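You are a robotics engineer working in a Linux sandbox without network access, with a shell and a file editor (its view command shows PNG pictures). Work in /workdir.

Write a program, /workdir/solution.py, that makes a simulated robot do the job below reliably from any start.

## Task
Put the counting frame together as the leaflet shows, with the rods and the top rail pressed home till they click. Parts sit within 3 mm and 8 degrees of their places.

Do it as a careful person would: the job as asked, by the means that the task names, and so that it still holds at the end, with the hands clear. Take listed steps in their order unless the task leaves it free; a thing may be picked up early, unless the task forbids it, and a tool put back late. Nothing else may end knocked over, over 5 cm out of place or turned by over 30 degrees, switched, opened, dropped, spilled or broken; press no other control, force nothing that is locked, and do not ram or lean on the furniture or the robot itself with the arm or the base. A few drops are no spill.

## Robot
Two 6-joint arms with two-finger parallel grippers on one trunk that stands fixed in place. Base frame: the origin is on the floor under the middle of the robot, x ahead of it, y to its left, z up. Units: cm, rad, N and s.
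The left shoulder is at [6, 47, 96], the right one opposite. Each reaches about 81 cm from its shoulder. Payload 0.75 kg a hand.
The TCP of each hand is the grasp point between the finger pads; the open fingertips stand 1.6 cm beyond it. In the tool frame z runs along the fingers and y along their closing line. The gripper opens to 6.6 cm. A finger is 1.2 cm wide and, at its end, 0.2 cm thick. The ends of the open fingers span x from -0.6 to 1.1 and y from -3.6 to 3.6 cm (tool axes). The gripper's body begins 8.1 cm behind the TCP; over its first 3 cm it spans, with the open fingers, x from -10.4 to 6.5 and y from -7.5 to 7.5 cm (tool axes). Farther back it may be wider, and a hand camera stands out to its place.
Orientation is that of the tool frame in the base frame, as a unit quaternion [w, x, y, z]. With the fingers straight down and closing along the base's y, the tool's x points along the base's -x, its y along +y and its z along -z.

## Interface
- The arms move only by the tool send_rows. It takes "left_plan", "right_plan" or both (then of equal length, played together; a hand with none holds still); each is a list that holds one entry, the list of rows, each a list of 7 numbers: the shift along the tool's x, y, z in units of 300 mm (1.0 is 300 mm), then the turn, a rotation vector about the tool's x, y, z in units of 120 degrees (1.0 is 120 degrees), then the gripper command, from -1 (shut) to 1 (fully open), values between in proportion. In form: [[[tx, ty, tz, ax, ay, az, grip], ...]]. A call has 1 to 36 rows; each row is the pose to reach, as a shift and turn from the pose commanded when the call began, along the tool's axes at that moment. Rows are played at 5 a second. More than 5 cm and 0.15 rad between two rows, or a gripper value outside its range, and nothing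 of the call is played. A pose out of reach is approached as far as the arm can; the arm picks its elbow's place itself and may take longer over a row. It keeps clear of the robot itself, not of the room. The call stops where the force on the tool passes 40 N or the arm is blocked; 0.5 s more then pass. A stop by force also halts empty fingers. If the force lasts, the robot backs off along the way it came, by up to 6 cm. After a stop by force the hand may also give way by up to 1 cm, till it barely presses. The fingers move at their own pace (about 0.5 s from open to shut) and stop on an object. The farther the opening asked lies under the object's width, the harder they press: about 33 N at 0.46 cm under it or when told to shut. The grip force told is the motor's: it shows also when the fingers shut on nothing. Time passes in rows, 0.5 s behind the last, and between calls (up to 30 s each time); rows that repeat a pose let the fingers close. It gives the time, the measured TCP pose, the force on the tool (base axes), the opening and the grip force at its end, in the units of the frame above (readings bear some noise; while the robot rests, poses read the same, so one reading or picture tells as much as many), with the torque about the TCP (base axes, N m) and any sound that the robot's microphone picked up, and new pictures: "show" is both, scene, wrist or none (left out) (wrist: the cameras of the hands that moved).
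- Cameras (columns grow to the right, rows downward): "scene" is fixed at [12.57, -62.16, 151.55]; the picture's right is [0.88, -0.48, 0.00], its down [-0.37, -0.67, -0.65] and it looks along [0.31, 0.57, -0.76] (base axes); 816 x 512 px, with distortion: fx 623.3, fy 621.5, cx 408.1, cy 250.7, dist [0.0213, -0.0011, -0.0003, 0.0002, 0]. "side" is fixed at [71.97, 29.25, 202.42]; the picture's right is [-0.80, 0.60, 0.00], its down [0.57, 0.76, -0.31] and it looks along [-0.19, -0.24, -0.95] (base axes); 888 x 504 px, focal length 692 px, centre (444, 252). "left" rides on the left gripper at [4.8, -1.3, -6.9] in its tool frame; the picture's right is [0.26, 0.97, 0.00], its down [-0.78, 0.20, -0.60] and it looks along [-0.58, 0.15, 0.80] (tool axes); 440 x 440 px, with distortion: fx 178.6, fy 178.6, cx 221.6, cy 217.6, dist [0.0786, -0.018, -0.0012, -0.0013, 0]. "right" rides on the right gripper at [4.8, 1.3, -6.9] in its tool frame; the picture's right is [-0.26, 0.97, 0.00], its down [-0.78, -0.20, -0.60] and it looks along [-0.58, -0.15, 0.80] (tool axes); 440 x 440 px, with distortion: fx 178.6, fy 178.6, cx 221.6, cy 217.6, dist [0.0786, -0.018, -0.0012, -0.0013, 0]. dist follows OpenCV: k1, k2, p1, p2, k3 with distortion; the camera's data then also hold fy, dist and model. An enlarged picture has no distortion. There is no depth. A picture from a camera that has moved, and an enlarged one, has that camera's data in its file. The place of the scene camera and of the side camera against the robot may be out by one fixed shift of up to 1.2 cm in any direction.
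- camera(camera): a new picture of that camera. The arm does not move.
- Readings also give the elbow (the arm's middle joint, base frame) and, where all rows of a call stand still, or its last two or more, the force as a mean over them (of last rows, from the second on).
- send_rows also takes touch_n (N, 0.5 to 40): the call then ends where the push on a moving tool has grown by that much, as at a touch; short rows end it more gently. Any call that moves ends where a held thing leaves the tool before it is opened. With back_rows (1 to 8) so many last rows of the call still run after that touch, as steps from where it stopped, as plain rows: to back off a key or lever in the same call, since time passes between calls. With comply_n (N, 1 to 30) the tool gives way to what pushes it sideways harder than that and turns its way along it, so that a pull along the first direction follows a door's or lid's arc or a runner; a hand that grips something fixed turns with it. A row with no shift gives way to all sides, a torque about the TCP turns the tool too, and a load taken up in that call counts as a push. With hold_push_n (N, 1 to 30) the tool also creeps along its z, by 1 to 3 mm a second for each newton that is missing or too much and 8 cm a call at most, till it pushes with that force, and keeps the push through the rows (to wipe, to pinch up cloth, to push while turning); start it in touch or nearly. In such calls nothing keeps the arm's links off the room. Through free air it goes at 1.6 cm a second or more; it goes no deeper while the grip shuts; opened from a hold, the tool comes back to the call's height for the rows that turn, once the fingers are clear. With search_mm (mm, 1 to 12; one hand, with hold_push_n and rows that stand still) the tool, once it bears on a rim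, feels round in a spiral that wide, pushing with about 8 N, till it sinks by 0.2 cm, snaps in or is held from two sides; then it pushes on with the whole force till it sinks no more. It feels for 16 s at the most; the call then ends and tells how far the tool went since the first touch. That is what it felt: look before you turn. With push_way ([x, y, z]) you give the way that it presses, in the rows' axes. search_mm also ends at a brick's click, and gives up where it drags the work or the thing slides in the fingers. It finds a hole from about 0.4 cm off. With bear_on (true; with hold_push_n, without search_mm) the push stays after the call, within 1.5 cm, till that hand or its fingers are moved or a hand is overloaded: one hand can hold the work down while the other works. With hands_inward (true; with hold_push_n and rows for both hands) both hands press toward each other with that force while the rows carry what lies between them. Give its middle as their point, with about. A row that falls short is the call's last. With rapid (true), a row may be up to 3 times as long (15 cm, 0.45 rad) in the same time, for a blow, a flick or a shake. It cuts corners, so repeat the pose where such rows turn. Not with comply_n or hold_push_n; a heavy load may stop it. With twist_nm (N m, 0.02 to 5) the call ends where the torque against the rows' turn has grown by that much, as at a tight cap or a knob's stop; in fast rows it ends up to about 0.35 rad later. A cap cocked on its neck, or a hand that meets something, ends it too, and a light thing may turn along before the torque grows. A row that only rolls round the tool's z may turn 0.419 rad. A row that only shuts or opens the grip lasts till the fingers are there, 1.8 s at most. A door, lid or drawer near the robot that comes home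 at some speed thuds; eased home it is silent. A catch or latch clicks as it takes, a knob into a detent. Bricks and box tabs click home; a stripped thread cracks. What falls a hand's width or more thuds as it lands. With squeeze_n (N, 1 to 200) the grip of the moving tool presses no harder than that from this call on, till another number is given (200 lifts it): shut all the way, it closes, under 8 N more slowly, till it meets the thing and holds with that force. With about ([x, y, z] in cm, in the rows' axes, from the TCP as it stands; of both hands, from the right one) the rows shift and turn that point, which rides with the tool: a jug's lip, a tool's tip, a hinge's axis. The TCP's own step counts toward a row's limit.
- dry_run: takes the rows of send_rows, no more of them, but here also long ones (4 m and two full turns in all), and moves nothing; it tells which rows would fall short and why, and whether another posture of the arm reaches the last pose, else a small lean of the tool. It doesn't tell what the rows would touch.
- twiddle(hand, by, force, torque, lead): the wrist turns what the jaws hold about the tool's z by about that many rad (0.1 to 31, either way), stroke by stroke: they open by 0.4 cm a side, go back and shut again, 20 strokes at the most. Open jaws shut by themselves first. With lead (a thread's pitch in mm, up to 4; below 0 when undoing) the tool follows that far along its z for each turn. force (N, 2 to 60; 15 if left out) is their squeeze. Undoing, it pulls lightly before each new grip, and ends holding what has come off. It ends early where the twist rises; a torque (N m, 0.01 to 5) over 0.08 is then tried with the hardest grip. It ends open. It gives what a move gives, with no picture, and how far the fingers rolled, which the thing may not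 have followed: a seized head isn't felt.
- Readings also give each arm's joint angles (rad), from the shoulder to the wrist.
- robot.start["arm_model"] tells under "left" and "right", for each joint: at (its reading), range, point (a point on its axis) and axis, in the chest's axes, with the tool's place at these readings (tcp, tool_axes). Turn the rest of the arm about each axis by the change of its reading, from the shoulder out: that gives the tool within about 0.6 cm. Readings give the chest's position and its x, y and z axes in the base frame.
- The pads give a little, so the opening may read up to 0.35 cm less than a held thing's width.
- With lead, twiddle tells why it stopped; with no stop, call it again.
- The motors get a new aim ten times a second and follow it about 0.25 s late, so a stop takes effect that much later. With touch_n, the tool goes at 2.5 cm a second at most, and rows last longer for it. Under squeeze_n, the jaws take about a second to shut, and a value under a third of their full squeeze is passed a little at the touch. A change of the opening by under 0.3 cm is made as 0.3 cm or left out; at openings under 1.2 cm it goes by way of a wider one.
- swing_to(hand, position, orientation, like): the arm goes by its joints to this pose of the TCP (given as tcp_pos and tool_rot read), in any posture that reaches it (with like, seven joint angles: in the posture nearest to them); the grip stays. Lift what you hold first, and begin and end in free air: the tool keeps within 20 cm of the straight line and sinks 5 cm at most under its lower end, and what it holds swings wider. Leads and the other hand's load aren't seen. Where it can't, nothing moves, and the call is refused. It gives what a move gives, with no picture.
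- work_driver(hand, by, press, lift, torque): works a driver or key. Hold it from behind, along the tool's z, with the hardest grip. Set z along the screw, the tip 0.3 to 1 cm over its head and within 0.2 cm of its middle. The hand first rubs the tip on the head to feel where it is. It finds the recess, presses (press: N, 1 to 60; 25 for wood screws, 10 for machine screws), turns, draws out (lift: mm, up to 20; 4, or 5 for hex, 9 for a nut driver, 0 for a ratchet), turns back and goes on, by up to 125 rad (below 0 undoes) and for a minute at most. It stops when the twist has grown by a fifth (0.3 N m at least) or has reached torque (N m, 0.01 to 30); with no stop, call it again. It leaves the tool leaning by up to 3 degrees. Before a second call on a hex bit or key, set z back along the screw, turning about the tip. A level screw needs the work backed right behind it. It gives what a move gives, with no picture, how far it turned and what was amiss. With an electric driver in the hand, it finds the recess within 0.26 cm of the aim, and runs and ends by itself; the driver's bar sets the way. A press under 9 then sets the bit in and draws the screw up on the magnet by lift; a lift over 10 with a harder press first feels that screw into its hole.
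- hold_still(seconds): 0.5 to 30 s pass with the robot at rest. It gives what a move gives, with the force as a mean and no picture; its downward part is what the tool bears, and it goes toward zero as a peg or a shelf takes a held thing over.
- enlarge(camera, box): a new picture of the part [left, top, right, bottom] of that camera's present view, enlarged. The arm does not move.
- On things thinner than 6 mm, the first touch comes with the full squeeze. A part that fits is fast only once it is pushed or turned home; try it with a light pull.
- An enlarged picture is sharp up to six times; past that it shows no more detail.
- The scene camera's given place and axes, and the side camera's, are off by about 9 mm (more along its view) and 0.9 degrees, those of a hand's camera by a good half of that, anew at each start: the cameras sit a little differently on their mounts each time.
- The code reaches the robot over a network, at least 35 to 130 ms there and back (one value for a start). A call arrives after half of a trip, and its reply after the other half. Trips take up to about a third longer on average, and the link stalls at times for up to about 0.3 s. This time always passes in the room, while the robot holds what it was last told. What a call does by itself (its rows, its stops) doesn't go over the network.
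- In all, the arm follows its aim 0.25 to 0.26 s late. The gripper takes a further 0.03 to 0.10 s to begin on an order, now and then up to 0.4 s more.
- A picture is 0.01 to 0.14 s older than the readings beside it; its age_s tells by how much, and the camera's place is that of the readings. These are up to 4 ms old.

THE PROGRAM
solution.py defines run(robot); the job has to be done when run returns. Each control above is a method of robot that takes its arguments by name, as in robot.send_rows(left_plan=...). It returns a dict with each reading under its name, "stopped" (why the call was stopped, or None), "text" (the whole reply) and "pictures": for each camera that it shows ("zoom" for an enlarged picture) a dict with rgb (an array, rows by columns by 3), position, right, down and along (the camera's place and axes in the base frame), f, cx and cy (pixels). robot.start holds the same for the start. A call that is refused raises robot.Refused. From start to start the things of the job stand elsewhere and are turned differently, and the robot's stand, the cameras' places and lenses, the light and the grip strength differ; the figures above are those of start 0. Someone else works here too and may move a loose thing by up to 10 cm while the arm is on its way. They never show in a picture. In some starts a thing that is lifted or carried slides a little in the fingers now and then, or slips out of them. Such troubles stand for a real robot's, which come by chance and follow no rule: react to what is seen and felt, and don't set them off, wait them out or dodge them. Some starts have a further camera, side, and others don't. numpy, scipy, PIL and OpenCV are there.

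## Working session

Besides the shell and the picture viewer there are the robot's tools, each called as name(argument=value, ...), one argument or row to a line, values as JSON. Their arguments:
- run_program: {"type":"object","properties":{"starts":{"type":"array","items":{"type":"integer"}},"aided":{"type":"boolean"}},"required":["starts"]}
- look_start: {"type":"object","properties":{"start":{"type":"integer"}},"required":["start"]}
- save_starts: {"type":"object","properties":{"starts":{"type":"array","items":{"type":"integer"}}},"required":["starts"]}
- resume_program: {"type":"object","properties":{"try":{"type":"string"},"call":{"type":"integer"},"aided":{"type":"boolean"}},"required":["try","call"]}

Start 0 reads:
time_s: 0.0
left_tcp_pos: [26.62, 11.48, 107.03]
left_tool_rot: [-0.003, 0.0, 1.0, 0.004]
left_wrist_force: [-1.2, 0.8, 0.3]
left_wrist_torque: [0.04, 0.01, -0.02]
left_grip_width: 6.61
left_grip_force: 0.0
left_joint angles: [1.044, 0.187, 0.0, 1.297, 0.002, 1.67, 1.042]
left_elbow: [11.72, 37.09, 124.39]
right_tcp_pos: [26.88, -10.85, 106.93]
right_tool_rot: [-0.003, 0.0, 1.0, -0.004]
right_wrist_force: [0.4, -0.8, 0.2]
right_wrist_torque: [0.01, -0.03, 0.02]
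right_grip_width: 6.61
right_grip_force: 0.1
right_joint angles: [1.047, 0.211, 0.0, 1.265, 0.0, 1.676, 1.045]
right_elbow: [12.08, -36.51, 124.11]
chest position: [0.01, -0.0, 96.0]
chest axes: [[1.0, 0.0, 0.0], [0.0, 1.0, 0.0], [0.0, 0.0, 1.0]]
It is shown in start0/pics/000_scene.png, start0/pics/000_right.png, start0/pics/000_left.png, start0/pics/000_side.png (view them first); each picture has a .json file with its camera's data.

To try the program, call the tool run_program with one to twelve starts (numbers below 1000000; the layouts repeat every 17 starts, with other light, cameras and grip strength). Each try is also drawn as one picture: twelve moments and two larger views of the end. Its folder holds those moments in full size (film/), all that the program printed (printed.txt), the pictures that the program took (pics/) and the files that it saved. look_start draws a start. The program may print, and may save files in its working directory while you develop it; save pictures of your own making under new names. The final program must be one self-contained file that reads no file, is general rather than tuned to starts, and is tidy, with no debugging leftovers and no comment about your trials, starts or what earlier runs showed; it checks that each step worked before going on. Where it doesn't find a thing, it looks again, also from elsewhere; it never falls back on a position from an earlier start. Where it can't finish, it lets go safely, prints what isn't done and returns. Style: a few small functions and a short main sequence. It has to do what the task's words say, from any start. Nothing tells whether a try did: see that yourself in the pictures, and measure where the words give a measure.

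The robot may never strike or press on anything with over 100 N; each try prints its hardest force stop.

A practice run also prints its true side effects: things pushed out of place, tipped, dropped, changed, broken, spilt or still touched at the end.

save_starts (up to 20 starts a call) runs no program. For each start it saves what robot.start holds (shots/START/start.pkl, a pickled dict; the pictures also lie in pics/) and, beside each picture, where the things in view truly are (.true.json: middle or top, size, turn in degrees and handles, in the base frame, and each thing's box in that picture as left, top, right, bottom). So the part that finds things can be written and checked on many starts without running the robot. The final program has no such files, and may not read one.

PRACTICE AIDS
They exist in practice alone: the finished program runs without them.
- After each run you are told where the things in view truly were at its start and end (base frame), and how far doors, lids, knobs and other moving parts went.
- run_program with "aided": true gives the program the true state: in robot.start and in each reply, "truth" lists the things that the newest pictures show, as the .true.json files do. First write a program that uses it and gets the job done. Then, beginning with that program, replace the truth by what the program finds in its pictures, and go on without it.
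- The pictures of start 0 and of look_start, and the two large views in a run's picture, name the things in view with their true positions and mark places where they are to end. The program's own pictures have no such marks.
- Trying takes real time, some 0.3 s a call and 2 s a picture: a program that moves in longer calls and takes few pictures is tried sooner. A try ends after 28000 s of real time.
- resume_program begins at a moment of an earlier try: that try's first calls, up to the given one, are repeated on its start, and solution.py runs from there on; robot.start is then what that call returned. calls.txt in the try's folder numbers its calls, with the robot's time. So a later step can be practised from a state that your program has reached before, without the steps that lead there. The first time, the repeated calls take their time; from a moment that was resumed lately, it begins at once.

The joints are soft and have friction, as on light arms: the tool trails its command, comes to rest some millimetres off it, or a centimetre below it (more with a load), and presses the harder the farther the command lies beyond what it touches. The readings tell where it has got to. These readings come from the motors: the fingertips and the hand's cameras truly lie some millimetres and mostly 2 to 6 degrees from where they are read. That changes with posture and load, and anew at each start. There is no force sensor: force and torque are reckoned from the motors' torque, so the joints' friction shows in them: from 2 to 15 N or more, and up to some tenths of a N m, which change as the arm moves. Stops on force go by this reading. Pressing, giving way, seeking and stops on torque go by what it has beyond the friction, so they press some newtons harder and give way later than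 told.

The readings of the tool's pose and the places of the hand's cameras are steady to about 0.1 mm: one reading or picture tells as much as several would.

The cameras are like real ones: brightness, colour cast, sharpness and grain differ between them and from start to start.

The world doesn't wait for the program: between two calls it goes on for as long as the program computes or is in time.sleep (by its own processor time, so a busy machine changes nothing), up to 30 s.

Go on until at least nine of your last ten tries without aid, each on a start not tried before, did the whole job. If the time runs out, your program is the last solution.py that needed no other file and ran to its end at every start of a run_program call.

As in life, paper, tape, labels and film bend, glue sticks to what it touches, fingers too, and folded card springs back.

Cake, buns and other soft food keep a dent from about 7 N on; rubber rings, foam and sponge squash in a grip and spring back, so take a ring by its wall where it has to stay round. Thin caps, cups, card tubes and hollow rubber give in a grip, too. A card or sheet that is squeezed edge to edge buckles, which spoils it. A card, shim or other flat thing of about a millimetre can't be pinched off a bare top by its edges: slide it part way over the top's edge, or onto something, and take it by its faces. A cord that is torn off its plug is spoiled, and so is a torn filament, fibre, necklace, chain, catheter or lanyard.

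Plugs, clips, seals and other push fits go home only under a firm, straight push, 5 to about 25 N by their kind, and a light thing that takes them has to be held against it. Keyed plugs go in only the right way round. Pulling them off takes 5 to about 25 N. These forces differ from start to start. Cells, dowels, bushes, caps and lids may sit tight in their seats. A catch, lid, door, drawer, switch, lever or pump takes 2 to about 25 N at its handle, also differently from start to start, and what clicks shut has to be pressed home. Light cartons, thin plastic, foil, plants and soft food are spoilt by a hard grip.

```bash
cd /workdir; ls -laR . | head -50; nproc; free -g; python3 -V
```

```text
.:
total 16
drwxr-xr-x  4 agent agent 4096 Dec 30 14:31 .
drwxr-xr-x 22 root  root  4096 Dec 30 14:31 ..
drwxr-xr-x  2 agent agent 4096 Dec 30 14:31 pics
drwxr-xr-x  3 agent agent 4096 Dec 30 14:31 start0

./pics:
total 8
drwxr-xr-x 2 agent agent 4096 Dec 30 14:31 .
drwxr-xr-x 4 agent agent 4096 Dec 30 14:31 ..

./start0:
total 12
drwxr-xr-x 3 agent agent 4096 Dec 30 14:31 .
drwxr-xr-x 4 agent agent 4096 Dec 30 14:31 ..
drwxr-xr-x 2 agent agent 4096 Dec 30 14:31 pics

./start0/pics:
total 2048
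drwxr-xr-x 2 agent agent   4096 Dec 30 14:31 .
drwxr-xr-x 3 agent agent   4096 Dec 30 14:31 ..
-rw-r--r-- 1 agent agent    275 Jan  1  1970 000_left.json
-rw-r--r-- 1 agent agent 288346 Jan  1  1970 000_left.png
-rw-r--r-- 1 agent agent    276 Jan  1  1970 000_right.json
-rw-r--r-- 1 agent agent 326181 Jan  1  1970 000_right.png
-rw-r--r-- 1 agent agent    275 Jan  1  1970 000_scene.json
-rw-r--r-- 1 agent agent 693614 Jan  1  1970 000_scene.png
-rw-r--r-- 1 agent agent    195 Jan  1  1970 000_side.json
-rw-r--r-- 1 agent agent 755990 Jan  1  1970 000_side.png
2
               total        used        free      shared  buff/cache   available
Mem:               3           0           3           0           0           3
Swap:              0           0           0
Python 3.13.15
```

View /workdir/start0/pics/000_scene.png

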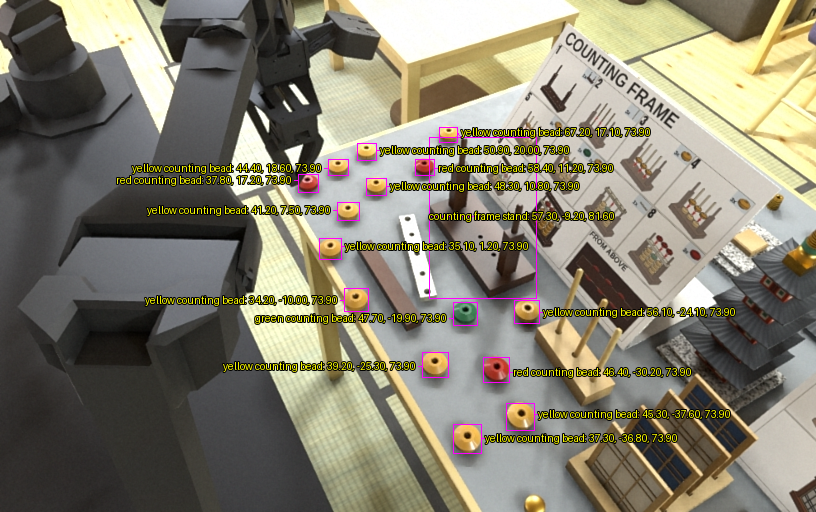

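View /workdir/start0/pics/000_side.png

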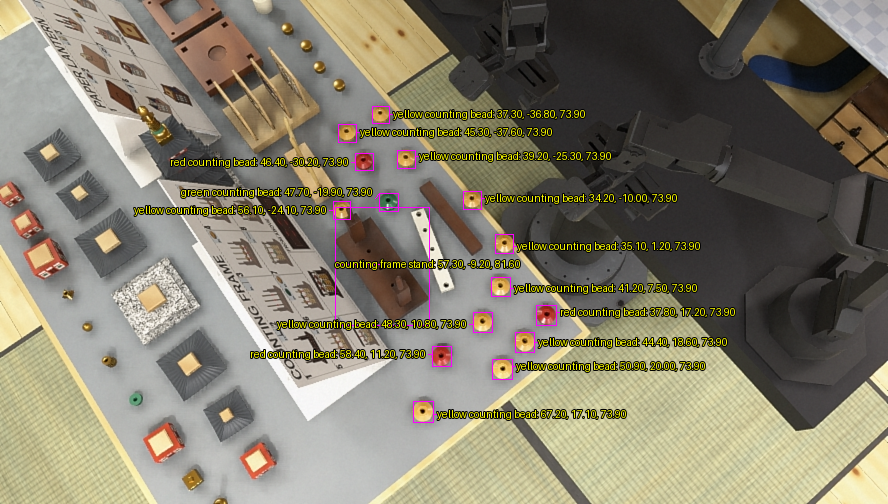

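View /workdir/start0/pics/000_left.png

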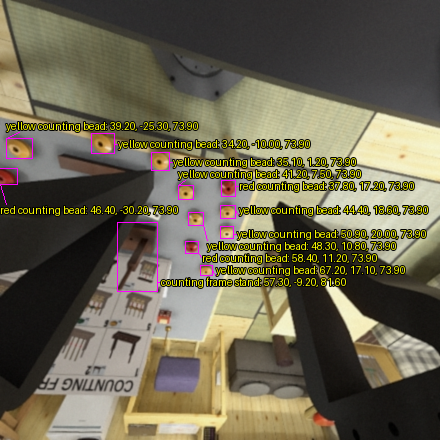

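View /workdir/start0/pics/000_right.png

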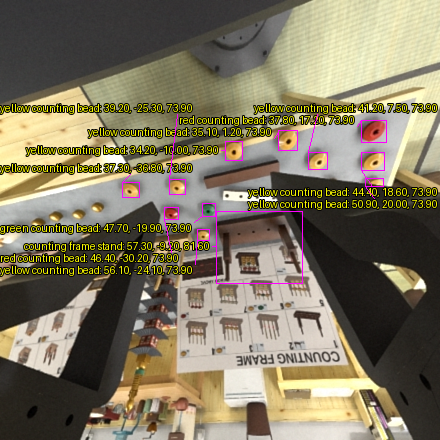

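save_starts(
  starts=[0,1,2,3,4,5,6,7,8,9,10,11,12,13,14,15,16],
)

```text
shots/0: start.pkl, pics/000_scene.true.json, pics/000_right.true.json, pics/000_left.true.json, pics/000_side.true.json
shots/1: start.pkl, pics/000_scene.true.json, pics/000_right.true.json, pics/000_left.true.json, pics/000_side.true.json
shots/2: start.pkl, pics/000_scene.true.json, pics/000_right.true.json, pics/000_left.true.json, pics/000_side.true.json
shots/3: start.pkl, pics/000_scene.true.json, pics/000_right.true.json, pics/000_left.true.json, pics/000_side.true.json
shots/4: start.pkl, pics/000_scene.true.json, pics/000_right.true.json, pics/000_left.true.json, pics/000_side.true.json
shots/5: start.pkl, pics/000_scene.true.json, pics/000_right.true.json, pics/000_left.true.json, pics/000_side.true.json
shots/6: start.pkl, pics/000_scene.true.json, pics/000_right.true.json, pics/000_left.true.json, pics/000_side.true.json
shots/7: start.pkl, pics/000_scene.true.json, pics/000_right.true.json, pics/000_left.true.json, pics/000_side.true.json
shots/8: start.pkl, pics/000_scene.true.json, pics/000_right.true.json, pics/000_left.true.json, pics/000_side.true.json
shots/9: start.pkl, pics/000_scene.true.json, pics/000_right.true.json, pics/000_left.true.json, pics/000_side.true.json
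shots/10: start.pkl, pics/000_scene.true.json, pics/000_right.true.json, pics/000_left.true.json, pics/000_side.true.json
shots/11: start.pkl, pics/000_scene.true.json, pics/000_right.true.json, pics/000_left.true.json, pics/000_side.true.json
shots/12: start.pkl, pics/000_scene.true.json, pics/000_right.true.json, pics/000_left.true.json, pics/000_side.true.json
shots/13: start.pkl, pics/000_scene.true.json, pics/000_right.true.json, pics/000_left.true.json, pics/000_side.true.json
shots/14: start.pkl, pics/000_scene.true.json, pics/000_right.true.json, pics/000_left.true.json, pics/000_side.true.json
shots/15: start.pkl, pics/000_scene.true.json, pics/000_right.true.json, pics/000_left.true.json, pics/000_side.true.json
shots/16: start.pkl, pics/000_scene.true.json, pics/000_right.true.json, pics/000_left.true.json, pics/000_side.true.json
```

```bash
cd /workdir; cat start0/pics/*.json; python3 -c "import cv2, scipy, numpy; print(cv2.__version__, scipy.__version__, numpy.__version__)"; pip list 2>/dev/null
```

```text
{"position": [21.85, 10.14, 114.01], "right": [-0.2554, 0.9668, 0.0103], "down": [0.7801, 0.1998, 0.5929], "along": [0.5711, 0.1596, -0.8053], "f": 178.6, "cx": 221.6, "cy": 217.6, "fy": 178.6, "dist": [0.0786, -0.018, -0.0012, -0.0013, 0], "model": "radial", "age_s": 0.095}{"position": [22.19, -9.63, 113.87], "right": [0.2551, 0.9669, -0.0105], "down": [0.7794, -0.1991, 0.594], "along": [0.5722, -0.1597, -0.8045], "f": 178.6, "cx": 221.6, "cy": 217.6, "fy": 178.6, "dist": [0.0786, -0.018, -0.0012, -0.0013, 0], "model": "radial", "age_s": 0.109}{"position": [12.57, -62.16, 151.55], "right": [0.875, -0.4842, 0.0], "down": [-0.3687, -0.6663, -0.6481], "along": [0.3138, 0.5671, -0.7615], "f": 623.3, "cx": 408.1, "cy": 250.7, "fy": 621.5, "dist": [0.0213,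 -0.0011, -0.0003, 0.0002, 0], "model": "radial", "age_s": 0.104}{"position": [71.97, 29.25, 202.42], "right": [-0.7969, 0.6041, 0.0], "down": [0.5749, 0.7583, -0.3075], "along": [-0.1858, -0.245, -0.9516], "f": 692.4, "cx": 444.0, "cy": 252.0, "age_s": 0.088}4.12.0 1.16.1 2.3.5
```

```bash
cd /workdir; ls shots/0/pics; cat shots/0/pics/000_scene.true.json; echo; cat shots/0/pics/000_side.true.json | head -c 1500; python3 -c "
import pickle
d=pickle.load(open('shots/0/start.pkl','rb'))
for k,v in d.items():
    if k=='pictures':
        for c,p in v.items(): print(c,{a:(b if a!='rgb' else b.shape) for a,b in p.items()})
    else: print(k,v)
"
```

```text
000_left.json
000_left.png
000_left.true.json
000_right.json
000_right.png
000_right.true.json
000_scene.json
000_scene.png
000_scene.true.json
000_side.json
000_side.png
000_side.true.json
{"time_s": 0.0, "things": [{"name": "counting frame stand", "centre": [57.3, -9.2, 81.6], "size": [20.0, 8.4, 17.3], "yaw": -93.0, "tilt": 0, "foot_top_z": [73.0, 90.3], "box": [429, 137, 536, 298]}, {"name": "yellow counting bead", "centre": [44.4, 18.6, 73.9], "size": [3.6, 3.6, 1.9], "yaw": -119.0, "tilt": 0, "foot_top_z": [73.0, 74.9], "box": [328, 159, 348, 175]}, {"name": "yellow counting bead", "centre": [45.3, -37.6, 73.9], "size": [3.6, 3.6, 1.9], "yaw": 52.0, "tilt": 0, "foot_top_z": [73.0, 74.9], "box": [506, 403, 534, 430]}, {"name": "yellow counting bead", "centre": [67.2, 17.1, 73.9], "size": [3.6, 3.6, 1.9], "yaw": -35.0, "tilt": 0, "foot_top_z": [73.0, 74.9], "box": [439, 127, 457, 142]}, {"name": "yellow counting bead", "centre": [48.3, 10.8, 73.9], "size": [3.6, 3.6, 1.9], "yaw": 10.0, "tilt": 0, "foot_top_z": [73.0, 74.9], "box": [366, 178, 386, 195]}, {"name": "red counting bead", "centre": [37.8, 17.2, 73.9], "size":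 [3.6, 3.6, 1.9], "yaw": -117.0, "tilt": 0, "foot_top_z": [73.0, 74.9], "box": [298, 174, 318, 192]}, {"name": "yellow counting bead", "centre": [37.3, -36.8, 73.9], "size": [3.6, 3.6, 1.9], "yaw": 148.0, "tilt": 0, "foot_top_z": [73.0, 74.9], "box": [453, 424, 481, 453]}, {"name": "yellow counting bead", "centre": [50.9, 20.0, 73.9], "size": [3.6, 3.6, 1.9], "yaw": 98.0, "tilt": 0, "foot_top_z": [73.0, 74.9], "box": [357, 143, 376, 160]}, {"name": "yellow counting bead", "centre": [35.1, 1.2, 73.9], "size": [3.6, 3.6, 1.9], "yaw": -91.0, "tilt": 0, "foot_top_z": [73.0, 74.9], "box": [319, 238, 341, 259]}, {"name": "green counting bead", "centre": [47.7, -19.9, 73.9], "size": [3.6, 3.6, 1.9], "yaw": -71.0, "tilt": 0, "foot_top_z": [73.0, 74.9], "box": [453, 302, 477, 325]}, {"name": "red counting bead", "centre": [46.4, -30.2, 73.9], "size": [3.6, 3.6, 1.9], "yaw": 177.0, "tilt": 0, "foot_top_z": [73.0, 74.9], "box": [483, 357, 509, 382]}, {"name": "yellow counting bead", "centre": [34.2, -10.0, 73.9], "size": [3.6, 3.6, 1.9], "yaw": 30.0, "tilt": 0, "foot_top_z": [73.0, 74.9], "box": [344, 288, 368, 311]}, {"name": "yellow counting bead", "centre": [41.2, 7.5, 73.9], "size": [3.6, 3.6, 1.9], "yaw": 64.0, "tilt": 0, "foot_top_z": [73.0, 74.9], "box": [337, 202, 359, 220]}, {"name": "yellow counting bead", "centre": [56.1, -24.1, 73.9], "size": [3.6, 3.6, 1.9], "yaw": 21.0, "tilt": 0, "foot_top_z": [73.0, 74.9], "box": [514, 300, 539, 323]}, {"name": "yellow counting bead", "centre": [39.2, -25.3, 73.9], "size": [3.6, 3.6, 1.9], "yaw": 156.0, "tilt": 0, "foot_top_z": [73.0, 74.9], "box": [422, 352, 448, 377]}, {"name": "red counting bead", "centre": [58.4, 11.2, 73.9], "size": [3.6, 3.6, 1.9], "yaw": 111.0, "tilt": 0, "foot_top_z": [73.0, 74.9], "box": [415, 159, 434, 175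]}]}
{"time_s": 0.0, "things": [{"name": "counting frame stand", "centre": [57.3, -9.2, 81.6], "size": [20.0, 8.4, 17.3], "yaw": -93.0, "tilt": 0, "foot_top_z": [73.0, 90.3], "box": [335, 207, 429, 325]}, {"name": "yellow counting bead", "centre": [44.4, 18.6, 73.9], "size": [3.6, 3.6, 1.9], "yaw": -119.0, "tilt": 0, "foot_top_z": [73.0, 74.9], "box": [515, 332, 534, 352]}, {"name": "yellow counting bead", "centre": [45.3, -37.6, 73.9], "size": [3.6, 3.6, 1.9], "yaw": 52.0, "tilt": 0, "foot_top_z": [73.0, 74.9], "box": [338, 124, 356, 142]}, {"name": "yellow counting bead", "centre": [67.2, 17.1, 73.9], "size": [3.6, 3.6, 1.9], "yaw": -35.0, "tilt": 0, "foot_top_z": [73.0, 74.9], "box": [413, 401, 433, 422]}, {"name": "yellow counting bead", "centre": [48.3, 10.8, 73.9], "size": [3.6, 3.6, 1.9], "yaw": 10.0, "tilt": 0, "foot_top_z": [73.0, 74.9], "box": [473, 312, 492, 332]}, {"name": "red counting bead", "centre": [37.8, 17.2, 73.9], "size": [3.6, 3.6, 1.9], "yaw": -117.0, "tilt": 0, "foot_top_z": [73.0, 74.9], "box": [536, 305, 556, 325]}, {"name": "yellow counting bead", "centre": [37.3, -36.8, 73.9], "size": [3.6, 3.6, 1.9], "yaw": 148.0, "tilt": 0, "foot_top_z": [73.0, 74.9], "box": [372, 106, 389, 123]}, {"name": "yellow counting bead", "centre": [50.9, 20.0, 73.9], "size": [3.6, 3.6, 1.9], "yaw": 98.0, "tilt": 0, "foot_top_z": [73.0, 74.9], "box": [492, 359, 512, 379]}, {"name": "yellow counting bead", "centre": [35.1, 1.2, 73.9], "size": [3.6, 3.6, 1.9], "yaw": -91.0, "tilstopped None
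text time_s: 0.0
left_tcp_pos: [26.62, 11.48, 107.03]
left_tool_rot: [-0.003, 0.0, 1.0, 0.004]
left_wrist_force: [-1.2, 0.8, 0.3]
left_wrist_torque: [0.04, 0.01, -0.02]
left_grip_width: 6.61
left_grip_force: 0.0
left_joint angles: [1.044, 0.187, 0.0, 1.297, 0.002, 1.67, 1.042]
left_elbow: [11.72, 37.09, 124.39]
right_tcp_pos: [26.88, -10.85, 106.93]
right_tool_rot: [-0.003, 0.0, 1.0, -0.004]
right_wrist_force: [0.4, -0.8, 0.2]
right_wrist_torque: [0.01, -0.03, 0.02]
right_grip_width: 6.61
right_grip_force: 0.1
right_joint angles: [1.047, 0.211, 0.0, 1.265, 0.0, 1.676, 1.045]
right_elbow: [12.08, -36.51, 124.11]
chest position: [0.01, -0.0, 96.0]
chest axes: [[1.0, 0.0, 0.0], [0.0, 1.0, 0.0], [0.0, 0.0, 1.0]]
time_s 0.0
left_tcp_pos [26.62, 11.48, 107.03]
left_tool_rot [-0.003, 0.0, 1.0, 0.004]
left_wrist_force [-1.2, 0.8, 0.3]
left_wrist_torque [0.04, 0.01, -0.02]
left_grip_width 6.61
left_grip_force 0.0
left_joint angles [1.044, 0.187, 0.0, 1.297, 0.002, 1.67, 1.042]
left_elbow [11.72, 37.09, 124.39]
right_tcp_pos [26.88, -10.85, 106.93]
right_tool_rot [-0.003, 0.0, 1.0, -0.004]
right_wrist_force [0.4, -0.8, 0.2]
right_wrist_torque [0.01, -0.03, 0.02]
right_grip_width 6.61
right_grip_force 0.1
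right_joint angles [1.047, 0.211, 0.0, 1.265, 0.0, 1.676, 1.045]
right_elbow [12.08, -36.51, 124.11]
chest position [0.01, -0.0, 96.0]
chest axes [[1.0, 0.0, 0.0], [0.0, 1.0, 0.0], [0.0, 0.0, 1.0]]
scene {'position': array([ 12.57, -62.16, 151.55]), 'right': array([ 0.875 , -0.4842,  0.    ]), 'down': array([-0.3687, -0.6663, -0.6481]), 'along': array([ 0.3138,  0.5671, -0.7615]), 'f': 623.3, 'cx': 408.1, 'cy': 250.7, 'fy': 621.5, 'dist': array([ 0.0213, -0.0011, -0.0003,  0.0002,  0.    ]), 'model': 'radial', 'age_s': 0.104, 'rgb': (512, 816, 3)}
right {'position': array([ 22.19,  -9.63, 113.87]), 'right': array([ 0.2551,  0.9669, -0.0105]), 'down': array([ 0.7794, -0.1991,  0.594 ]), 'along': array([ 0.5722, -0.1597, -0.8045]), 'f': 178.6, 'cx': 221.6, 'cy': 217.6, 'fy': 178.6, 'dist': array([ 0.0786, -0.018 , -0.0012, -0.0013,  0.    ]), 'model': 'radial', 'age_s': 0.109, 'rgb': (440, 440, 3)}
left {'position': array([ 21.85,  10.14, 114.01]), 'right': array([-0.2554,  0.9668,  0.0103]), 'down': array([0.7801, 0.1998, 0.5929]), 'along': array([ 0.5711,  0.1596, -0.8053]), 'f': 178.6, 'cx': 221.6, 'cy': 217.6, 'fy': 178.6, 'dist': array([ 0.0786, -0.018 , -0.0012, -0.0013,  0.    ]), 'model': 'radial', 'age_s': 0.095, 'rgb': (440, 440, 3)}
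side {'position': array([ 71.97,  29.25, 202.42]), 'right': array([-0.7969,  0.6041,  0.    ]), 'down': array([ 0.5749,  0.7583, -0.3075]), 'along': array([-0.1858, -0.245 , -0.9516]), 'f': 692.4, 'cx': 444.0, 'cy': 252.0, 'age_s': 0.088, 'rgb': (504, 888, 3)}
arm_model {'left': {'at': [1.04423, 0.18692, 0.0, 1.29626, 0.0014, 1.66958, 1.04283], 'range': [[-3.05433, 3.05433], [-1.81514, 1.22173], [0.0, 0.0], [0.03491, 3.10669], [-3.05433, 3.05433], [-1.8326, 2.19911], [-3.05433, 3.05433]], 'point': [[6.0, 47.0, -4.8], [6.0, 47.0, 0.0], [6.0, 47.0, 0.0], [11.74, 37.12, 28.37], [21.76, 19.9, 30.12], [26.76, 11.28, 30.99], [26.69, 11.38, 20.52]], 'axis': [[0.0, 0.0, -1.0], [0.8646, 0.5025, 0.0], [0.0, 0.0, 0.0], [0.8646, 0.5025, 0.0], [-0.5006, 0.8612, -0.0874], [0.8646, 0.5024, -0.0014], [0.0069, -0.009, 0.9999]], 'slides': [False, False, False, False, False, False, False], 'tcp': [26.63, 11.46, 11.02], 'tool_axes': [[-1.0, 0.0008, 0.0061], [0.0009, 1.0, 0.009], [-0.0061, 0.009, -0.9999]]}, 'right': {'at': [1.04685, 0.21136, 0.0, 1.26571, 0.00052, 1.67569, 1.0458], 'range': [[-3.05433, 3.05433], [-1.81514, 1.22173], [0.0, 0.0], [0.03491, 3.10669], [-3.05433, 3.05433], [-1.8326, 2.19911], [-3.05433, 3.05433]], 'point': [[6.0, -47.0, -4.81], [6.0, -47.0, 0.0], [6.0, -47.0, 0.0], [12.06, -36.51, 28.08], [22.02, -19.27, 29.96], [27.0, -10.65, 30.89], [26.94, -10.75, 20.42]], 'axis': [[0.0, 0.0, 1.0], [-0.8658, 0.5003, 0.0], [0.0, 0.0, 0.0], [-0.8658, 0.5003, 0.0], [0.4981, 0.862, 0.0937], [-0.8659, 0.5003, 0.0005], [-0.0059, -0.0093, -0.9999]], 'slides': [False, False, False, False, False, False, False], 'tcp': [26.89, -10.84, 10.92], 'tool_axes': [[-1.0, -0.0002, 0.0051], [-0.0002, 1.0, -0.0093], [-0.0051, -0.0093, -0.9999]]}}
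```

Create /workdir/solution.py:
```python
import pickle
def run(robot):
    out = []
    for cam, box in [("scene", [480, 20, 800, 340]), ("scene", [520, 30, 660, 170]), ("scene", [600, 90, 740, 230]),
                     ("scene", [500, 120, 640, 260]), ("scene", [550, 200, 690, 340]),("scene", [640, 130, 780, 270]),
                     ("scene", [340, 130, 560, 350]), ("scene", [510, 260, 650, 410]), ("side", [330, 170, 490, 330]),
                     ("right", [170, 220, 350, 400])]:
        r = robot.enlarge(camera=cam, box=box)
        print(r["text"])
        print({k: (v if k != "rgb" else v.shape) for k, v in r["pictures"]["zoom"].items()})
```

```text
New file created successfully at /workdir/solution.py
```

run_program(
  starts=[0],
  aided=true,
)

```text
start 0: the program ran to its end; ended at 1 s after 10 calls; force stops 0; side effects: none; picture: runs/002_start0/film.png
truly, at the start (base frame, cm): counting frame stand middle [57.3, -9.2, 81.6], turned -93.0 degrees; yellow counting bead middle [44.4, 18.6, 73.9], turned -119.0 degrees; yellow counting bead middle [45.3, -37.6, 73.9], turned 52.0 degrees; yellow counting bead middle [67.2, 17.1, 73.9], turned -35.0 degrees; yellow counting bead middle [48.3, 10.8, 73.9], turned 10.0 degrees; red counting bead middle [37.8, 17.2, 73.9], turned -117.0 degrees; yellow counting bead middle [37.3, -36.8, 73.9], turned 148.0 degrees; yellow counting bead middle [50.9, 20.0, 73.9], turned 98.0 degrees; yellow counting bead middle [35.1, 1.2, 73.9], turned -91.0 degrees; green counting bead middle [47.7, -19.9, 73.9], turned -71.0 degrees; red counting bead middle [46.4, -30.2, 73.9], turned 177.0 degrees; yellow counting bead middle [34.2, -10.0, 73.9], turned 30.0 degrees; yellow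 counting bead middle [41.2, 7.5, 73.9], turned 64.0 degrees; yellow counting bead middle [56.1, -24.1, 73.9], turned 21.0 degrees; yellow counting bead middle [39.2, -25.3, 73.9], turned 156.0 degrees; red counting bead middle [58.4, 11.2, 73.9], turned 111.0 degrees
truly, at the end (base frame, cm): counting frame stand middle [57.3, -9.2, 81.6], turned -93.0 degrees; yellow counting bead middle [44.4, 18.6, 73.9], turned -119.0 degrees; yellow counting bead middle [45.3, -37.6, 73.9], turned 52.0 degrees; yellow counting bead middle [67.2, 17.1, 73.9], turned -35.0 degrees; yellow counting bead middle [48.3, 10.8, 73.9], turned 10.0 degrees; red counting bead middle [37.8, 17.2, 73.9], turned -117.0 degrees; yellow counting bead middle [37.3, -36.8, 73.9], turned 148.0 degrees; yellow counting bead middle [50.9, 20.0, 73.9], turned 98.0 degrees; yellow counting bead middle [35.1, 1.2, 73.9], turned -91.0 degrees; green counting bead middle [47.7, -19.9, 73.9], turned -71.0 degrees; red counting bead middle [46.4, -30.2, 73.9], turned 177.0 degrees; yellow counting bead middle [34.2, -10.0, 73.9], turned 30.0 degrees; yellow counting bead middle [41.2, 7.5, 73.9], turned 64.0 degrees; yellow counting bead middle [56.1, -24.1, 73.9], turned 21.0 degrees; yellow counting bead middle [39.2, -25.3, 73.9], turned 156.0 degrees; red counting bead middle [58.4, 11.2, 73.9], turned 111.0 degrees
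f': 2271.4, 'cx': -252.4, 'cy': 803.5, 'age_s': 0.1, 'rgb': (510, 816, 3)}
3.64 times; it has an f, cx and cy of its own
{'position': array([ 12.57, -62.16, 151.55]), 'right': array([ 0.875 , -0.4842,  0.    ]), 'down': array([-0.3687, -0.6663, -0.6481]), 'along': array([ 0.3138,  0.5671, -0.7615]), 'f': 2271.4, 'cx': -541.4, 'cy': 584.8, 'age_s': 0.093, 'rgb': (510, 816, 3)}
3.64 times; it has an f, cx and cy of its own
{'position': array([ 12.57, -62.16, 151.55]), 'right': array([ 0.875 , -0.4842,  0.    ]), 'down': array([-0.3687, -0.6663, -0.6481]), 'along': array([ 0.3138,  0.5671, -0.7615]), 'f': 2268.8, 'cx': -179.8, 'cy': 476.1, 'age_s': 0.12, 'rgb': (510, 816, 3)}
3.64 times; it has an f, cx and cy of its own
{'position': array([ 12.57, -62.16, 151.55]), 'right': array([ 0.875 , -0.4842,  0.    ]), 'down': array([-0.3687, -0.6663, -0.6481]), 'along': array([ 0.3138,  0.5671, -0.7615]), 'f': 2267.4, 'cx': -360.2, 'cy': 184.5, 'age_s': 0.103, 'rgb': (510, 816, 3)}
3.65 times; it has an f, cx and cy of its own
{'position': array([ 12.57, -62.16, 151.55]), 'right': array([ 0.875 , -0.4842,  0.    ]), 'down': array([-0.3687, -0.6663, -0.6481]), 'along': array([ 0.3138,  0.5671, -0.7615]), 'f': 2272.8, 'cx': -686.0, 'cy': 439.5, 'age_s': 0.096, 'rgb': (510, 816, 3)}
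2.31 times; it has an f, cx and cy of its own
{'position': array([ 12.57, -62.16, 151.55]), 'right': array([ 0.875 , -0.4842,  0.    ]), 'down': array([-0.3687, -0.6663, -0.6481]), 'along': array([ 0.3138,  0.5671, -0.7615]), 'f': 1442.5, 'cx': 311.2, 'cy': 279.6, 'age_s': 0.113, 'rgb': (510, 816, 3)}
3.40 times; it has an f, cx and cy of its own
{'position': array([ 12.57, -62.16, 151.55]), 'right': array([ 0.875 , -0.4842,  0.    ]), 'down': array([-0.3687, -0.6663, -0.6481]), 'along': array([ 0.3138,  0.5671, -0.7615]), 'f': 2117.2, 'cx': -174.3, 'cy': -31.7, 'age_s': 0.096, 'rgb': (510, 816, 3)}
3.15 times; it has an f, cx and cy of its own
{'position': array([ 71.97,  29.25, 202.42]), 'right': array([-0.7969,  0.6041,  0.    ]), 'down': array([ 0.5749,  0.7583, -0.3075]), 'along': array([-0.1858, -0.245 , -0.9516]), 'f': 2180.9, 'cx': 551.1, 'cy': 258.3, 'age_s': 0.097, 'rgb': (504, 888, 3)}
2.50 times; it has an f, cx and cy of its own
{'position': array([ 22.19,  -9.63, 113.87]), 'right': array([ 0.2551,  0.9669, -0.0105]), 'down': array([ 0.7794, -0.1991,  0.594 ]), 'along': array([ 0.5722, -0.1597, -0.8045]), 'f': 447.2, 'cx': 128.2, 'cy': 0.5, 'age_s': 0.087, 'rgb': (440, 440, 3)}
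```

```bash
cd /workdir; ls -R runs/002_start0 | head -80; cat runs/002_start0/calls.txt
```

```text
runs/002_start0:
calls.txt
film
film.png
pics
printed.txt
solution.py

runs/002_start0/film:
00_0s.png
01_0s.png
02_0s.png
03_0s.png
04_0s.png
05_0s.png
06_1s.png
07_1s.png
08_1s.png
09_1s.png
10_1s.png
11_1s.png

runs/002_start0/pics:
000_left.json
000_left.png
000_right.json
000_right.png
000_scene.json
000_scene.png
000_side.json
000_side.png
001_zoom.json
001_zoom.png
002_zoom.json
002_zoom.png
003_zoom.json
003_zoom.png
004_zoom.json
004_zoom.png
005_zoom.json
005_zoom.png
006_zoom.json
006_zoom.png
007_zoom.json
007_zoom.png
008_zoom.json
008_zoom.png
009_zoom.json
009_zoom.png
010_zoom.json
010_zoom.png
1 0.1 s enlarge
2 0.1 s enlarge
3 0.2 s enlarge
4 0.2 s enlarge
5 0.3 s enlarge
6 0.4 s enlarge
7 0.4 s enlarge
8 0.5 s enlarge
9 0.5 s enlarge
10 0.6 s enlarge
```

View /workdir/runs/002_start0/film.png

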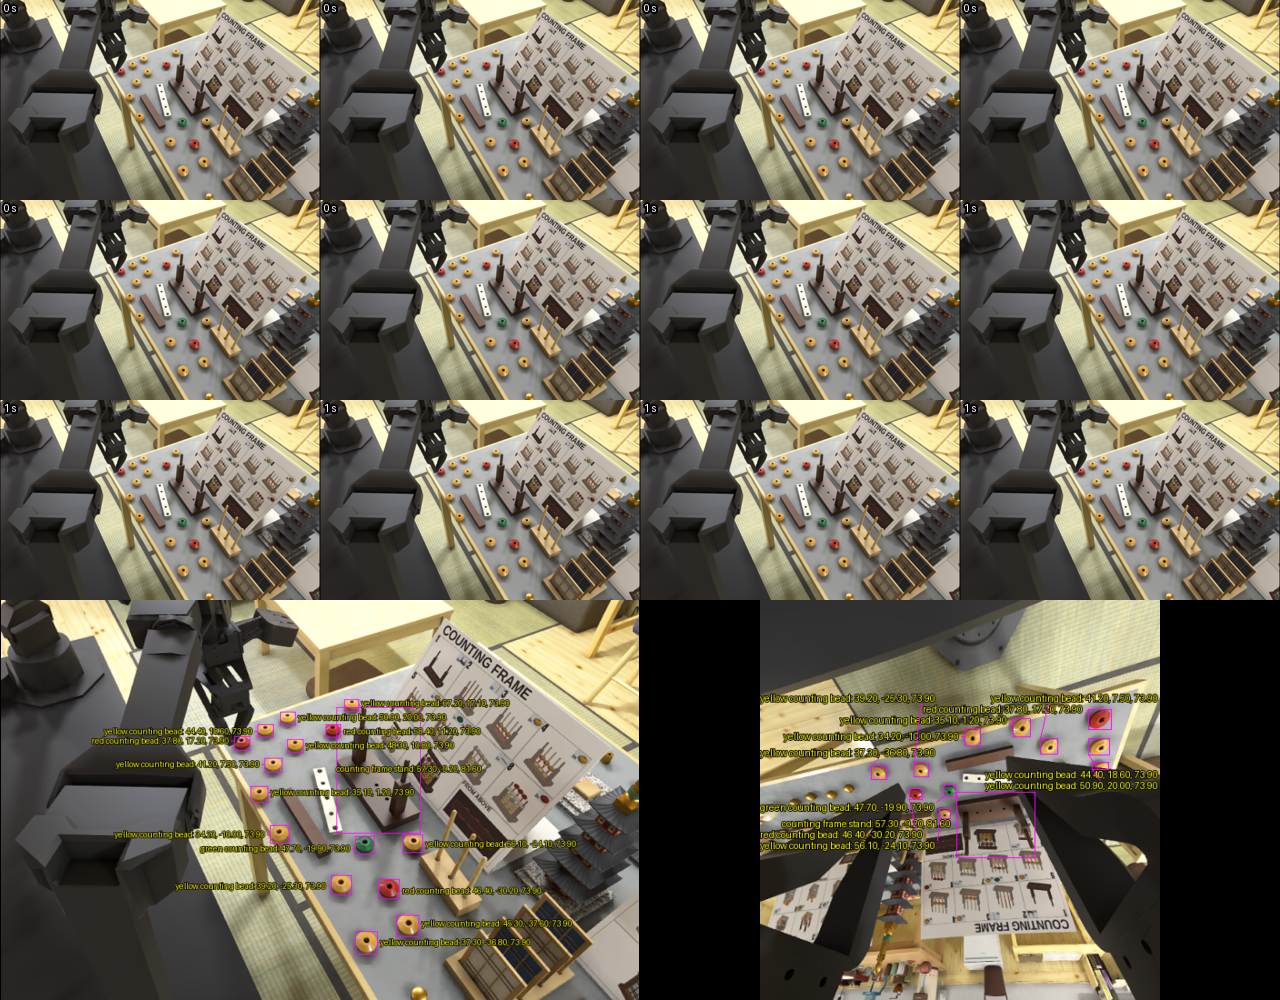

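View /workdir/runs/002_start0/pics/001_zoom.png

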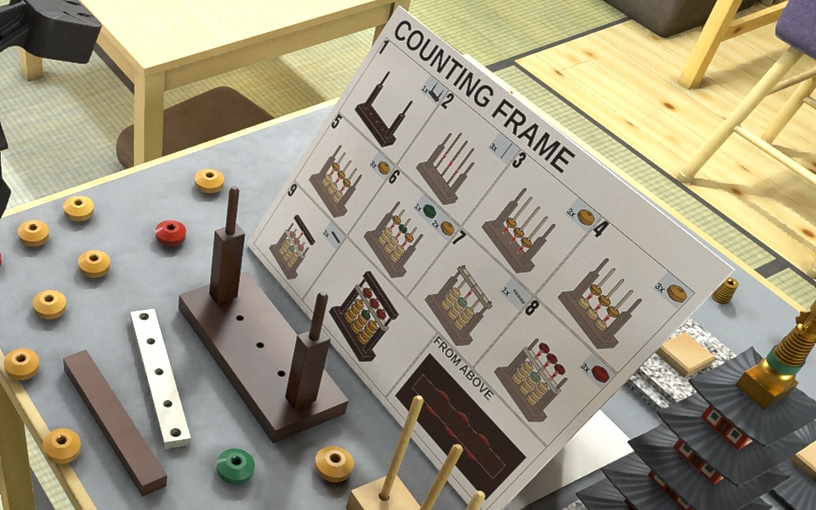

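View /workdir/runs/002_start0/pics/003_zoom.png

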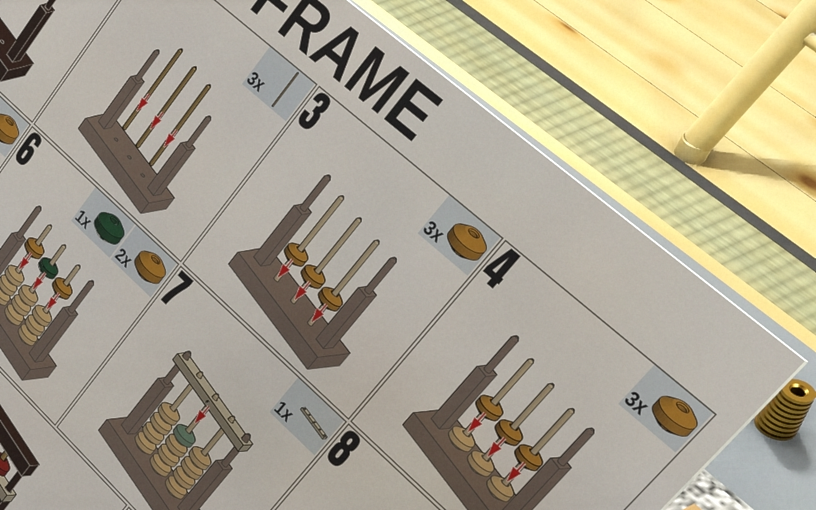

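View /workdir/runs/002_start0/pics/005_zoom.png

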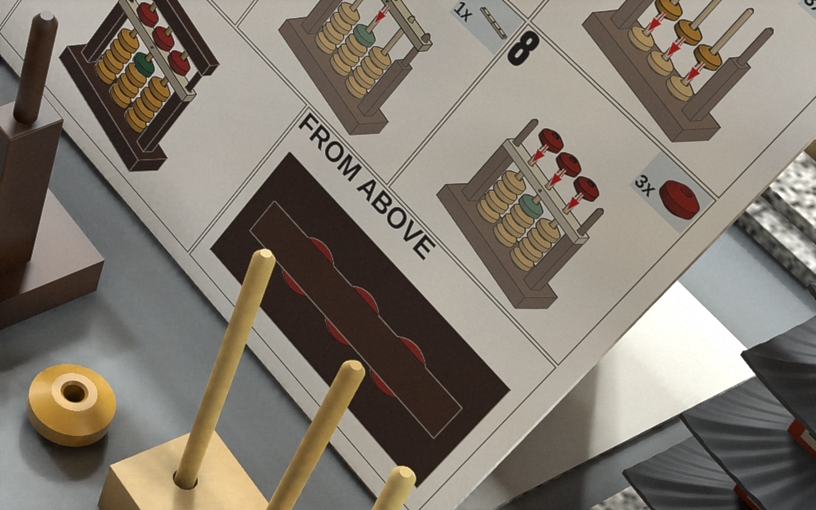

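View /workdir/runs/002_start0/pics/007_zoom.png

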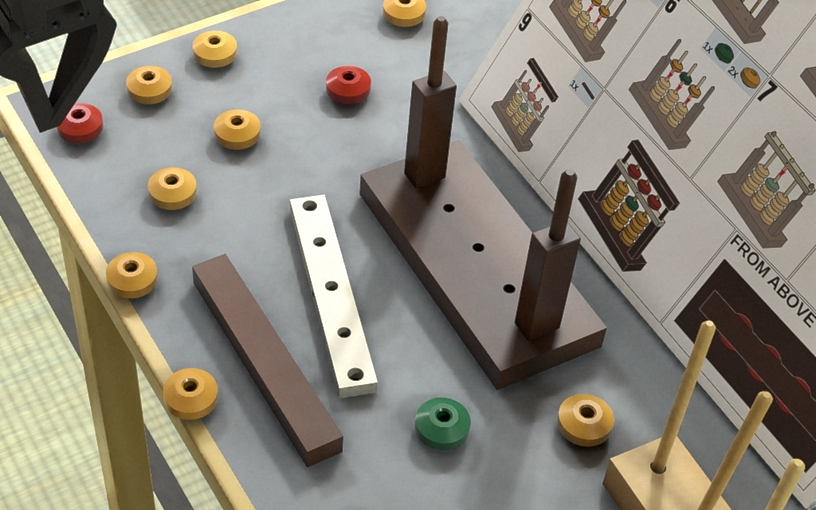

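```bash
cd /workdir; mkdir -p my; python3 -c "
from PIL import Image
import pickle, numpy as np
ims=[]
for s in range(17):
    d=pickle.load(open(f'shots/{s}/start.pkl','rb'))
    ims.append(Image.fromarray(d['pictures']['scene']['rgb']))
    p=d['pictures']['scene']
    print(s,list(d['pictures']),p['position'],p['along'],p['f'],p['rgb'].shape,d['left_tcp_pos'],d['right_tcp_pos'],d['chest position'], d['pictures']['left']['f'], d['pictures']['left']['rgb'].shape)
for k in range(0,17,6):
    W=Image.new('RGB',(816*2,512*3))
    for i,im in enumerate(ims[k:k+6]): W.paste(im,((i%2)*816,(i//2)*512))
    W.save(f'my/scenes{k}.png')
import json,collections
for s in range(17):
    T={}
    for c in ['scene','side','left','right']:
        try: t=json.load(open(f'shots/{s}/pics/000_{c}.true.json'))
        except: continue
        for th in t['things']: T[(th['name'],tuple(th['centre']))]=th
    print(s,collections.Counter(k[0] for k in T),[ (v['centre'],v['yaw'],v['size']) for k,v in T.items() if 'bead' not in k[0]])
    b=np.array([k[1] for k in T if 'bead' in k[0]]); print('   ',b.min(0),b.max(0))
"
```

```text
0 ['scene', 'right', 'left', 'side'] [ 12.57 -62.16 151.55] [ 0.3138  0.5671 -0.7615] 623.3 (512, 816, 3) [26.62, 11.48, 107.03] [26.88, -10.85, 106.93] [0.01, -0.0, 96.0] 178.6 (440, 440, 3)
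1 ['scene', 'right', 'left', 'side'] [ 19.05 -73.74 142.2 ] [ 0.2644  0.7184 -0.6434] 584.4 (512, 816, 3) [29.93, 18.97, 108.61] [32.49, -14.08, 104.03] [-0.01, 0.01, 96.01] 178.6 (440, 440, 3)
2 ['scene', 'right', 'left', 'side'] [ 15.9  -79.13 133.5 ] [ 0.266   0.7825 -0.563 ] 613.5 (512, 816, 3) [35.52, 22.16, 103.79] [28.3, -6.15, 96.0] [-0.01, -0.0, 96.01] 178.6 (440, 440, 3)
3 ['scene', 'right', 'left', 'side'] [ 12.44 -63.27 151.99] [ 0.3305  0.5687 -0.7532] 646.2 (512, 816, 3) [38.65, 15.76, 96.06] [33.99, -9.95, 103.71] [-0.01, -0.01, 96.0] 178.6 (440, 440, 3)
4 ['scene', 'right', 'left', 'side'] [ 91.73 -23.48 152.01] [-0.6604  0.1369 -0.7383] 628.7 (512, 816, 3) [33.71, 10.86, 98.22] [31.87, -15.38, 106.14] [0.0, 0.0, 96.0] 178.6 (440, 440, 3)
5 ['scene', 'right', 'left', 'side'] [  9.93 -59.1  150.95] [ 0.3381  0.5971 -0.7274] 586.7 (512, 816, 3) [33.13, 12.51, 98.42] [27.81, -8.37, 107.52] [0.01, -0.0, 96.0] 178.6 (440, 440, 3)
6 ['scene', 'right', 'left', 'side'] [ 20.5  -65.31 148.3 ] [ 0.1619  0.6822 -0.713 ] 610.5 (512, 816, 3) [34.28, 24.04, 102.58] [28.45, -5.58, 103.37] [0.01, 0.0, 96.0] 178.6 (440, 440, 3)
7 ['scene', 'right', 'left', 'side'] [ 24.34 -80.24 135.02] [ 0.1546  0.7806 -0.6056] 567.5 (512, 816, 3) [32.68, 13.75, 105.39] [31.12, -16.9, 106.89] [-0.02, 0.01, 95.99] 178.6 (440, 440, 3)
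8 ['scene', 'right', 'left', 'side'] [110.55  37.24 175.26] [-0.5868 -0.2945 -0.7543] 695.2 (512, 816, 3) [34.29, 24.03, 108.88] [34.53, -7.64, 99.38] [0.01, -0.03, 96.01] 178.6 (440, 440, 3)
9 ['scene', 'right', 'left', 'side'] [ 96.45  27.38 186.77] [-0.4457 -0.2722 -0.8528] 695.2 (512, 816, 3) [27.16, 10.12, 106.2] [26.76, -11.22, 108.23] [0.0, -0.01, 96.0] 178.6 (440, 440, 3)
10 ['scene', 'right', 'left', 'side'] [ 70.02 -71.03 143.62] [-0.3602  0.6151 -0.7013] 550.9 (512, 816, 3) [33.62, 11.01, 100.46] [36.93, -19.68, 101.92] [0.01, -0.0, 96.01] 178.6 (440, 440, 3)
11 ['scene', 'right', 'left', 'side'] [ 66.87  49.37 153.41] [-0.354  -0.4212 -0.835 ] 628.0 (512, 816, 3) [31.38, 16.4, 105.69] [34.48, -7.7, 98.2] [-0.0, -0.0, 96.0] 178.6 (440, 440, 3)
12 ['scene', 'right', 'left', 'side'] [-11.73  46.05 143.18] [ 0.5992 -0.4777 -0.6424] 638.4 (512, 816, 3) [47.83, 33.01, 98.1] [34.52, -7.68, 100.75] [-0.0, 0.01, 96.0] 178.6 (440, 440, 3)
13 ['scene', 'right', 'left', 'side'] [-11.53  31.75 150.53] [ 0.5713 -0.4349 -0.696 ] 654.5 (512, 816, 3) [33.12, 12.64, 104.42] [37.65, -23.59, 102.11] [0.0, 0.0, 96.01] 178.6 (440, 440, 3)
14 ['scene', 'right', 'left', 'side'] [ 80.07  15.24 155.47] [-0.5004 -0.2353 -0.8332] 593.3 (512, 816, 3) [27.11, 10.3, 108.02] [31.74, -15.68, 108.44] [0.01, 0.01, 95.99] 178.6 (440, 440, 3)
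15 ['scene', 'right', 'left', 'side'] [ 21.99 -70.44 131.78] [ 0.3005  0.772  -0.5601] 615.2 (512, 816, 3) [40.6, 28.11, 102.25] [34.83, -5.95, 95.86] [-0.01, 0.0, 95.99] 178.6 (440, 440, 3)
16 ['scene', 'right', 'left', 'side'] [ 72.33  51.36 148.48] [-0.4067 -0.5231 -0.7489] 516.6 (512, 816, 3) [37.12, 19.34, 99.52] [28.02, -7.41, 96.08] [0.0, 0.0, 95.99] 178.6 (440, 440, 3)
0 Counter({'yellow counting bead': 11, 'red counting bead': 3, 'counting frame stand': 1, 'green counting bead': 1}) [([57.3, -9.2, 81.6], -93.0, [20.0, 8.4, 17.3])]
    [ 34.2 -37.6  73.9] [67.2 20.  73.9]
1 Counter({'yellow counting bead': 11, 'red counting bead': 3, 'counting frame stand': 1, 'green counting bead': 1}) [([49.4, -5.9, 81.6], -86.0, [20.0, 8.4, 17.3])]
    [ 29.3 -36.8  73.9] [64.3 27.1 73.9]
2 Counter({'yellow counting bead': 11, 'red counting bead': 3, 'counting frame stand': 1, 'green counting bead': 1}) [([51.6, -4.9, 81.6], -100.0, [20.0, 8.4, 17.3])]
    [ 30.1 -36.5  73.9] [59.8 26.2 73.9]
3 Counter({'yellow counting bead': 11, 'red counting bead': 3, 'counting frame stand': 1, 'green counting bead': 1}) [([57.0, -9.3, 81.6], -85.0, [20.0, 8.4, 17.3])]
    [ 36.8 -41.6  73.9] [65.1 20.4 73.9]
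4 Counter({'yellow counting bead': 11, 'red counting bead': 3, 'counting frame stand': 1, 'green counting bead': 1}) [([48.7, -16.2, 81.6], -88.0, [20.0, 8.4, 17.3])]
    [ 24.7 -44.8  73.9] [52.3 16.6 73.9]
5 Counter({'yellow counting bead': 11, 'red counting bead': 3, 'counting frame stand': 1, 'green counting bead': 1}) [([57.6, -6.2, 81.6], -77.0, [20.0, 8.4, 17.3])]
    [ 36.7 -33.7  73.9] [63.8 25.8 73.9]
6 Counter({'yellow counting bead': 11, 'red counting bead': 3, 'counting frame stand': 1, 'green counting bead': 1}) [([54.4, -0.1, 81.6], -83.0, [20.0, 8.4, 17.3])]
    [ 31.7 -31.   73.9] [69.9 30.5 73.9]
7 Counter({'yellow counting bead': 11, 'red counting bead': 3, 'counting frame stand': 1, 'green counting bead': 1}) [([53.5, -4.9, 81.6], -92.0, [20.0, 8.4, 17.3])]
    [ 31.6 -41.2  73.9] [66.6 23.2 73.9]
8 Counter({'yellow counting bead': 11, 'red counting bead': 3, 'counting frame stand': 1, 'green counting bead': 1}) [([45.1, -3.0, 81.6], -91.0, [20.0, 8.4, 17.3])]
    [ 22.7 -36.3  73.9] [56.5 26.4 73.9]
9 Counter({'yellow counting bead': 11, 'red counting bead': 3, 'counting frame stand': 1, 'green counting bead': 1}) [([46.8, -9.1, 81.6], -93.0, [20.0, 8.4, 17.3])]
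    [ 27.5 -42.2  73.9] [59.4 20.1 73.9]
10 Counter({'yellow counting bead': 11, 'red counting bead': 3, 'counting frame stand': 1, 'green counting bead': 1}) [([48.5, -15.8, 81.6], -92.0, [20.0, 8.4, 17.3])]
    [ 28.2 -47.1  73.9] [56.4 15.4 73.9]
11 Counter({'yellow counting bead': 11, 'red counting bead': 3, 'counting frame stand': 1, 'green counting bead': 1}) [([48.0, -2.1, 81.6], -86.0, [20.0, 8.4, 17.3])]
    [ 27.  -35.4  73.9] [64.4 27.  73.9]
12 Counter({'yellow counting bead': 11, 'red counting bead': 3, 'counting frame stand': 1, 'green counting bead': 1}) [([54.6, -0.8, 81.6], -94.0, [20.0, 8.4, 17.3])]
    [ 30.7 -30.5  73.9] [56.3 31.  73.9]
13 Counter({'yellow counting bead': 11, 'red counting bead': 3, 'counting frame stand': 1, 'green counting bead': 1}) [([53.4, -15.1, 81.6], -92.0, [20.0, 8.4, 17.3])]
    [ 30.6 -44.6  73.9] [64.5 15.8 73.9]
14 Counter({'yellow counting bead': 11, 'red counting bead': 3, 'counting frame stand': 1, 'green counting bead': 1}) [([43.1, -8.9, 81.6], -90.0, [20.0, 8.4, 17.3])]
    [ 21.2 -41.6  73.9] [54.2 18.8 73.9]
15 Counter({'yellow counting bead': 11, 'red counting bead': 3, 'counting frame stand': 1, 'green counting bead': 1}) [([54.7, -0.3, 81.6], -89.0, [20.0, 8.4, 17.3])]
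    [ 30.5 -31.   73.9] [57.  31.5 73.9]
16 Counter({'yellow counting bead': 11, 'red counting bead': 3, 'counting frame stand': 1, 'green counting bead': 1}) [([54.5, -5.4, 81.6], -95.0, [20.0, 8.4, 17.3])]
    [ 33.4 -35.4  73.9] [65.9 25.2 73.9]
```

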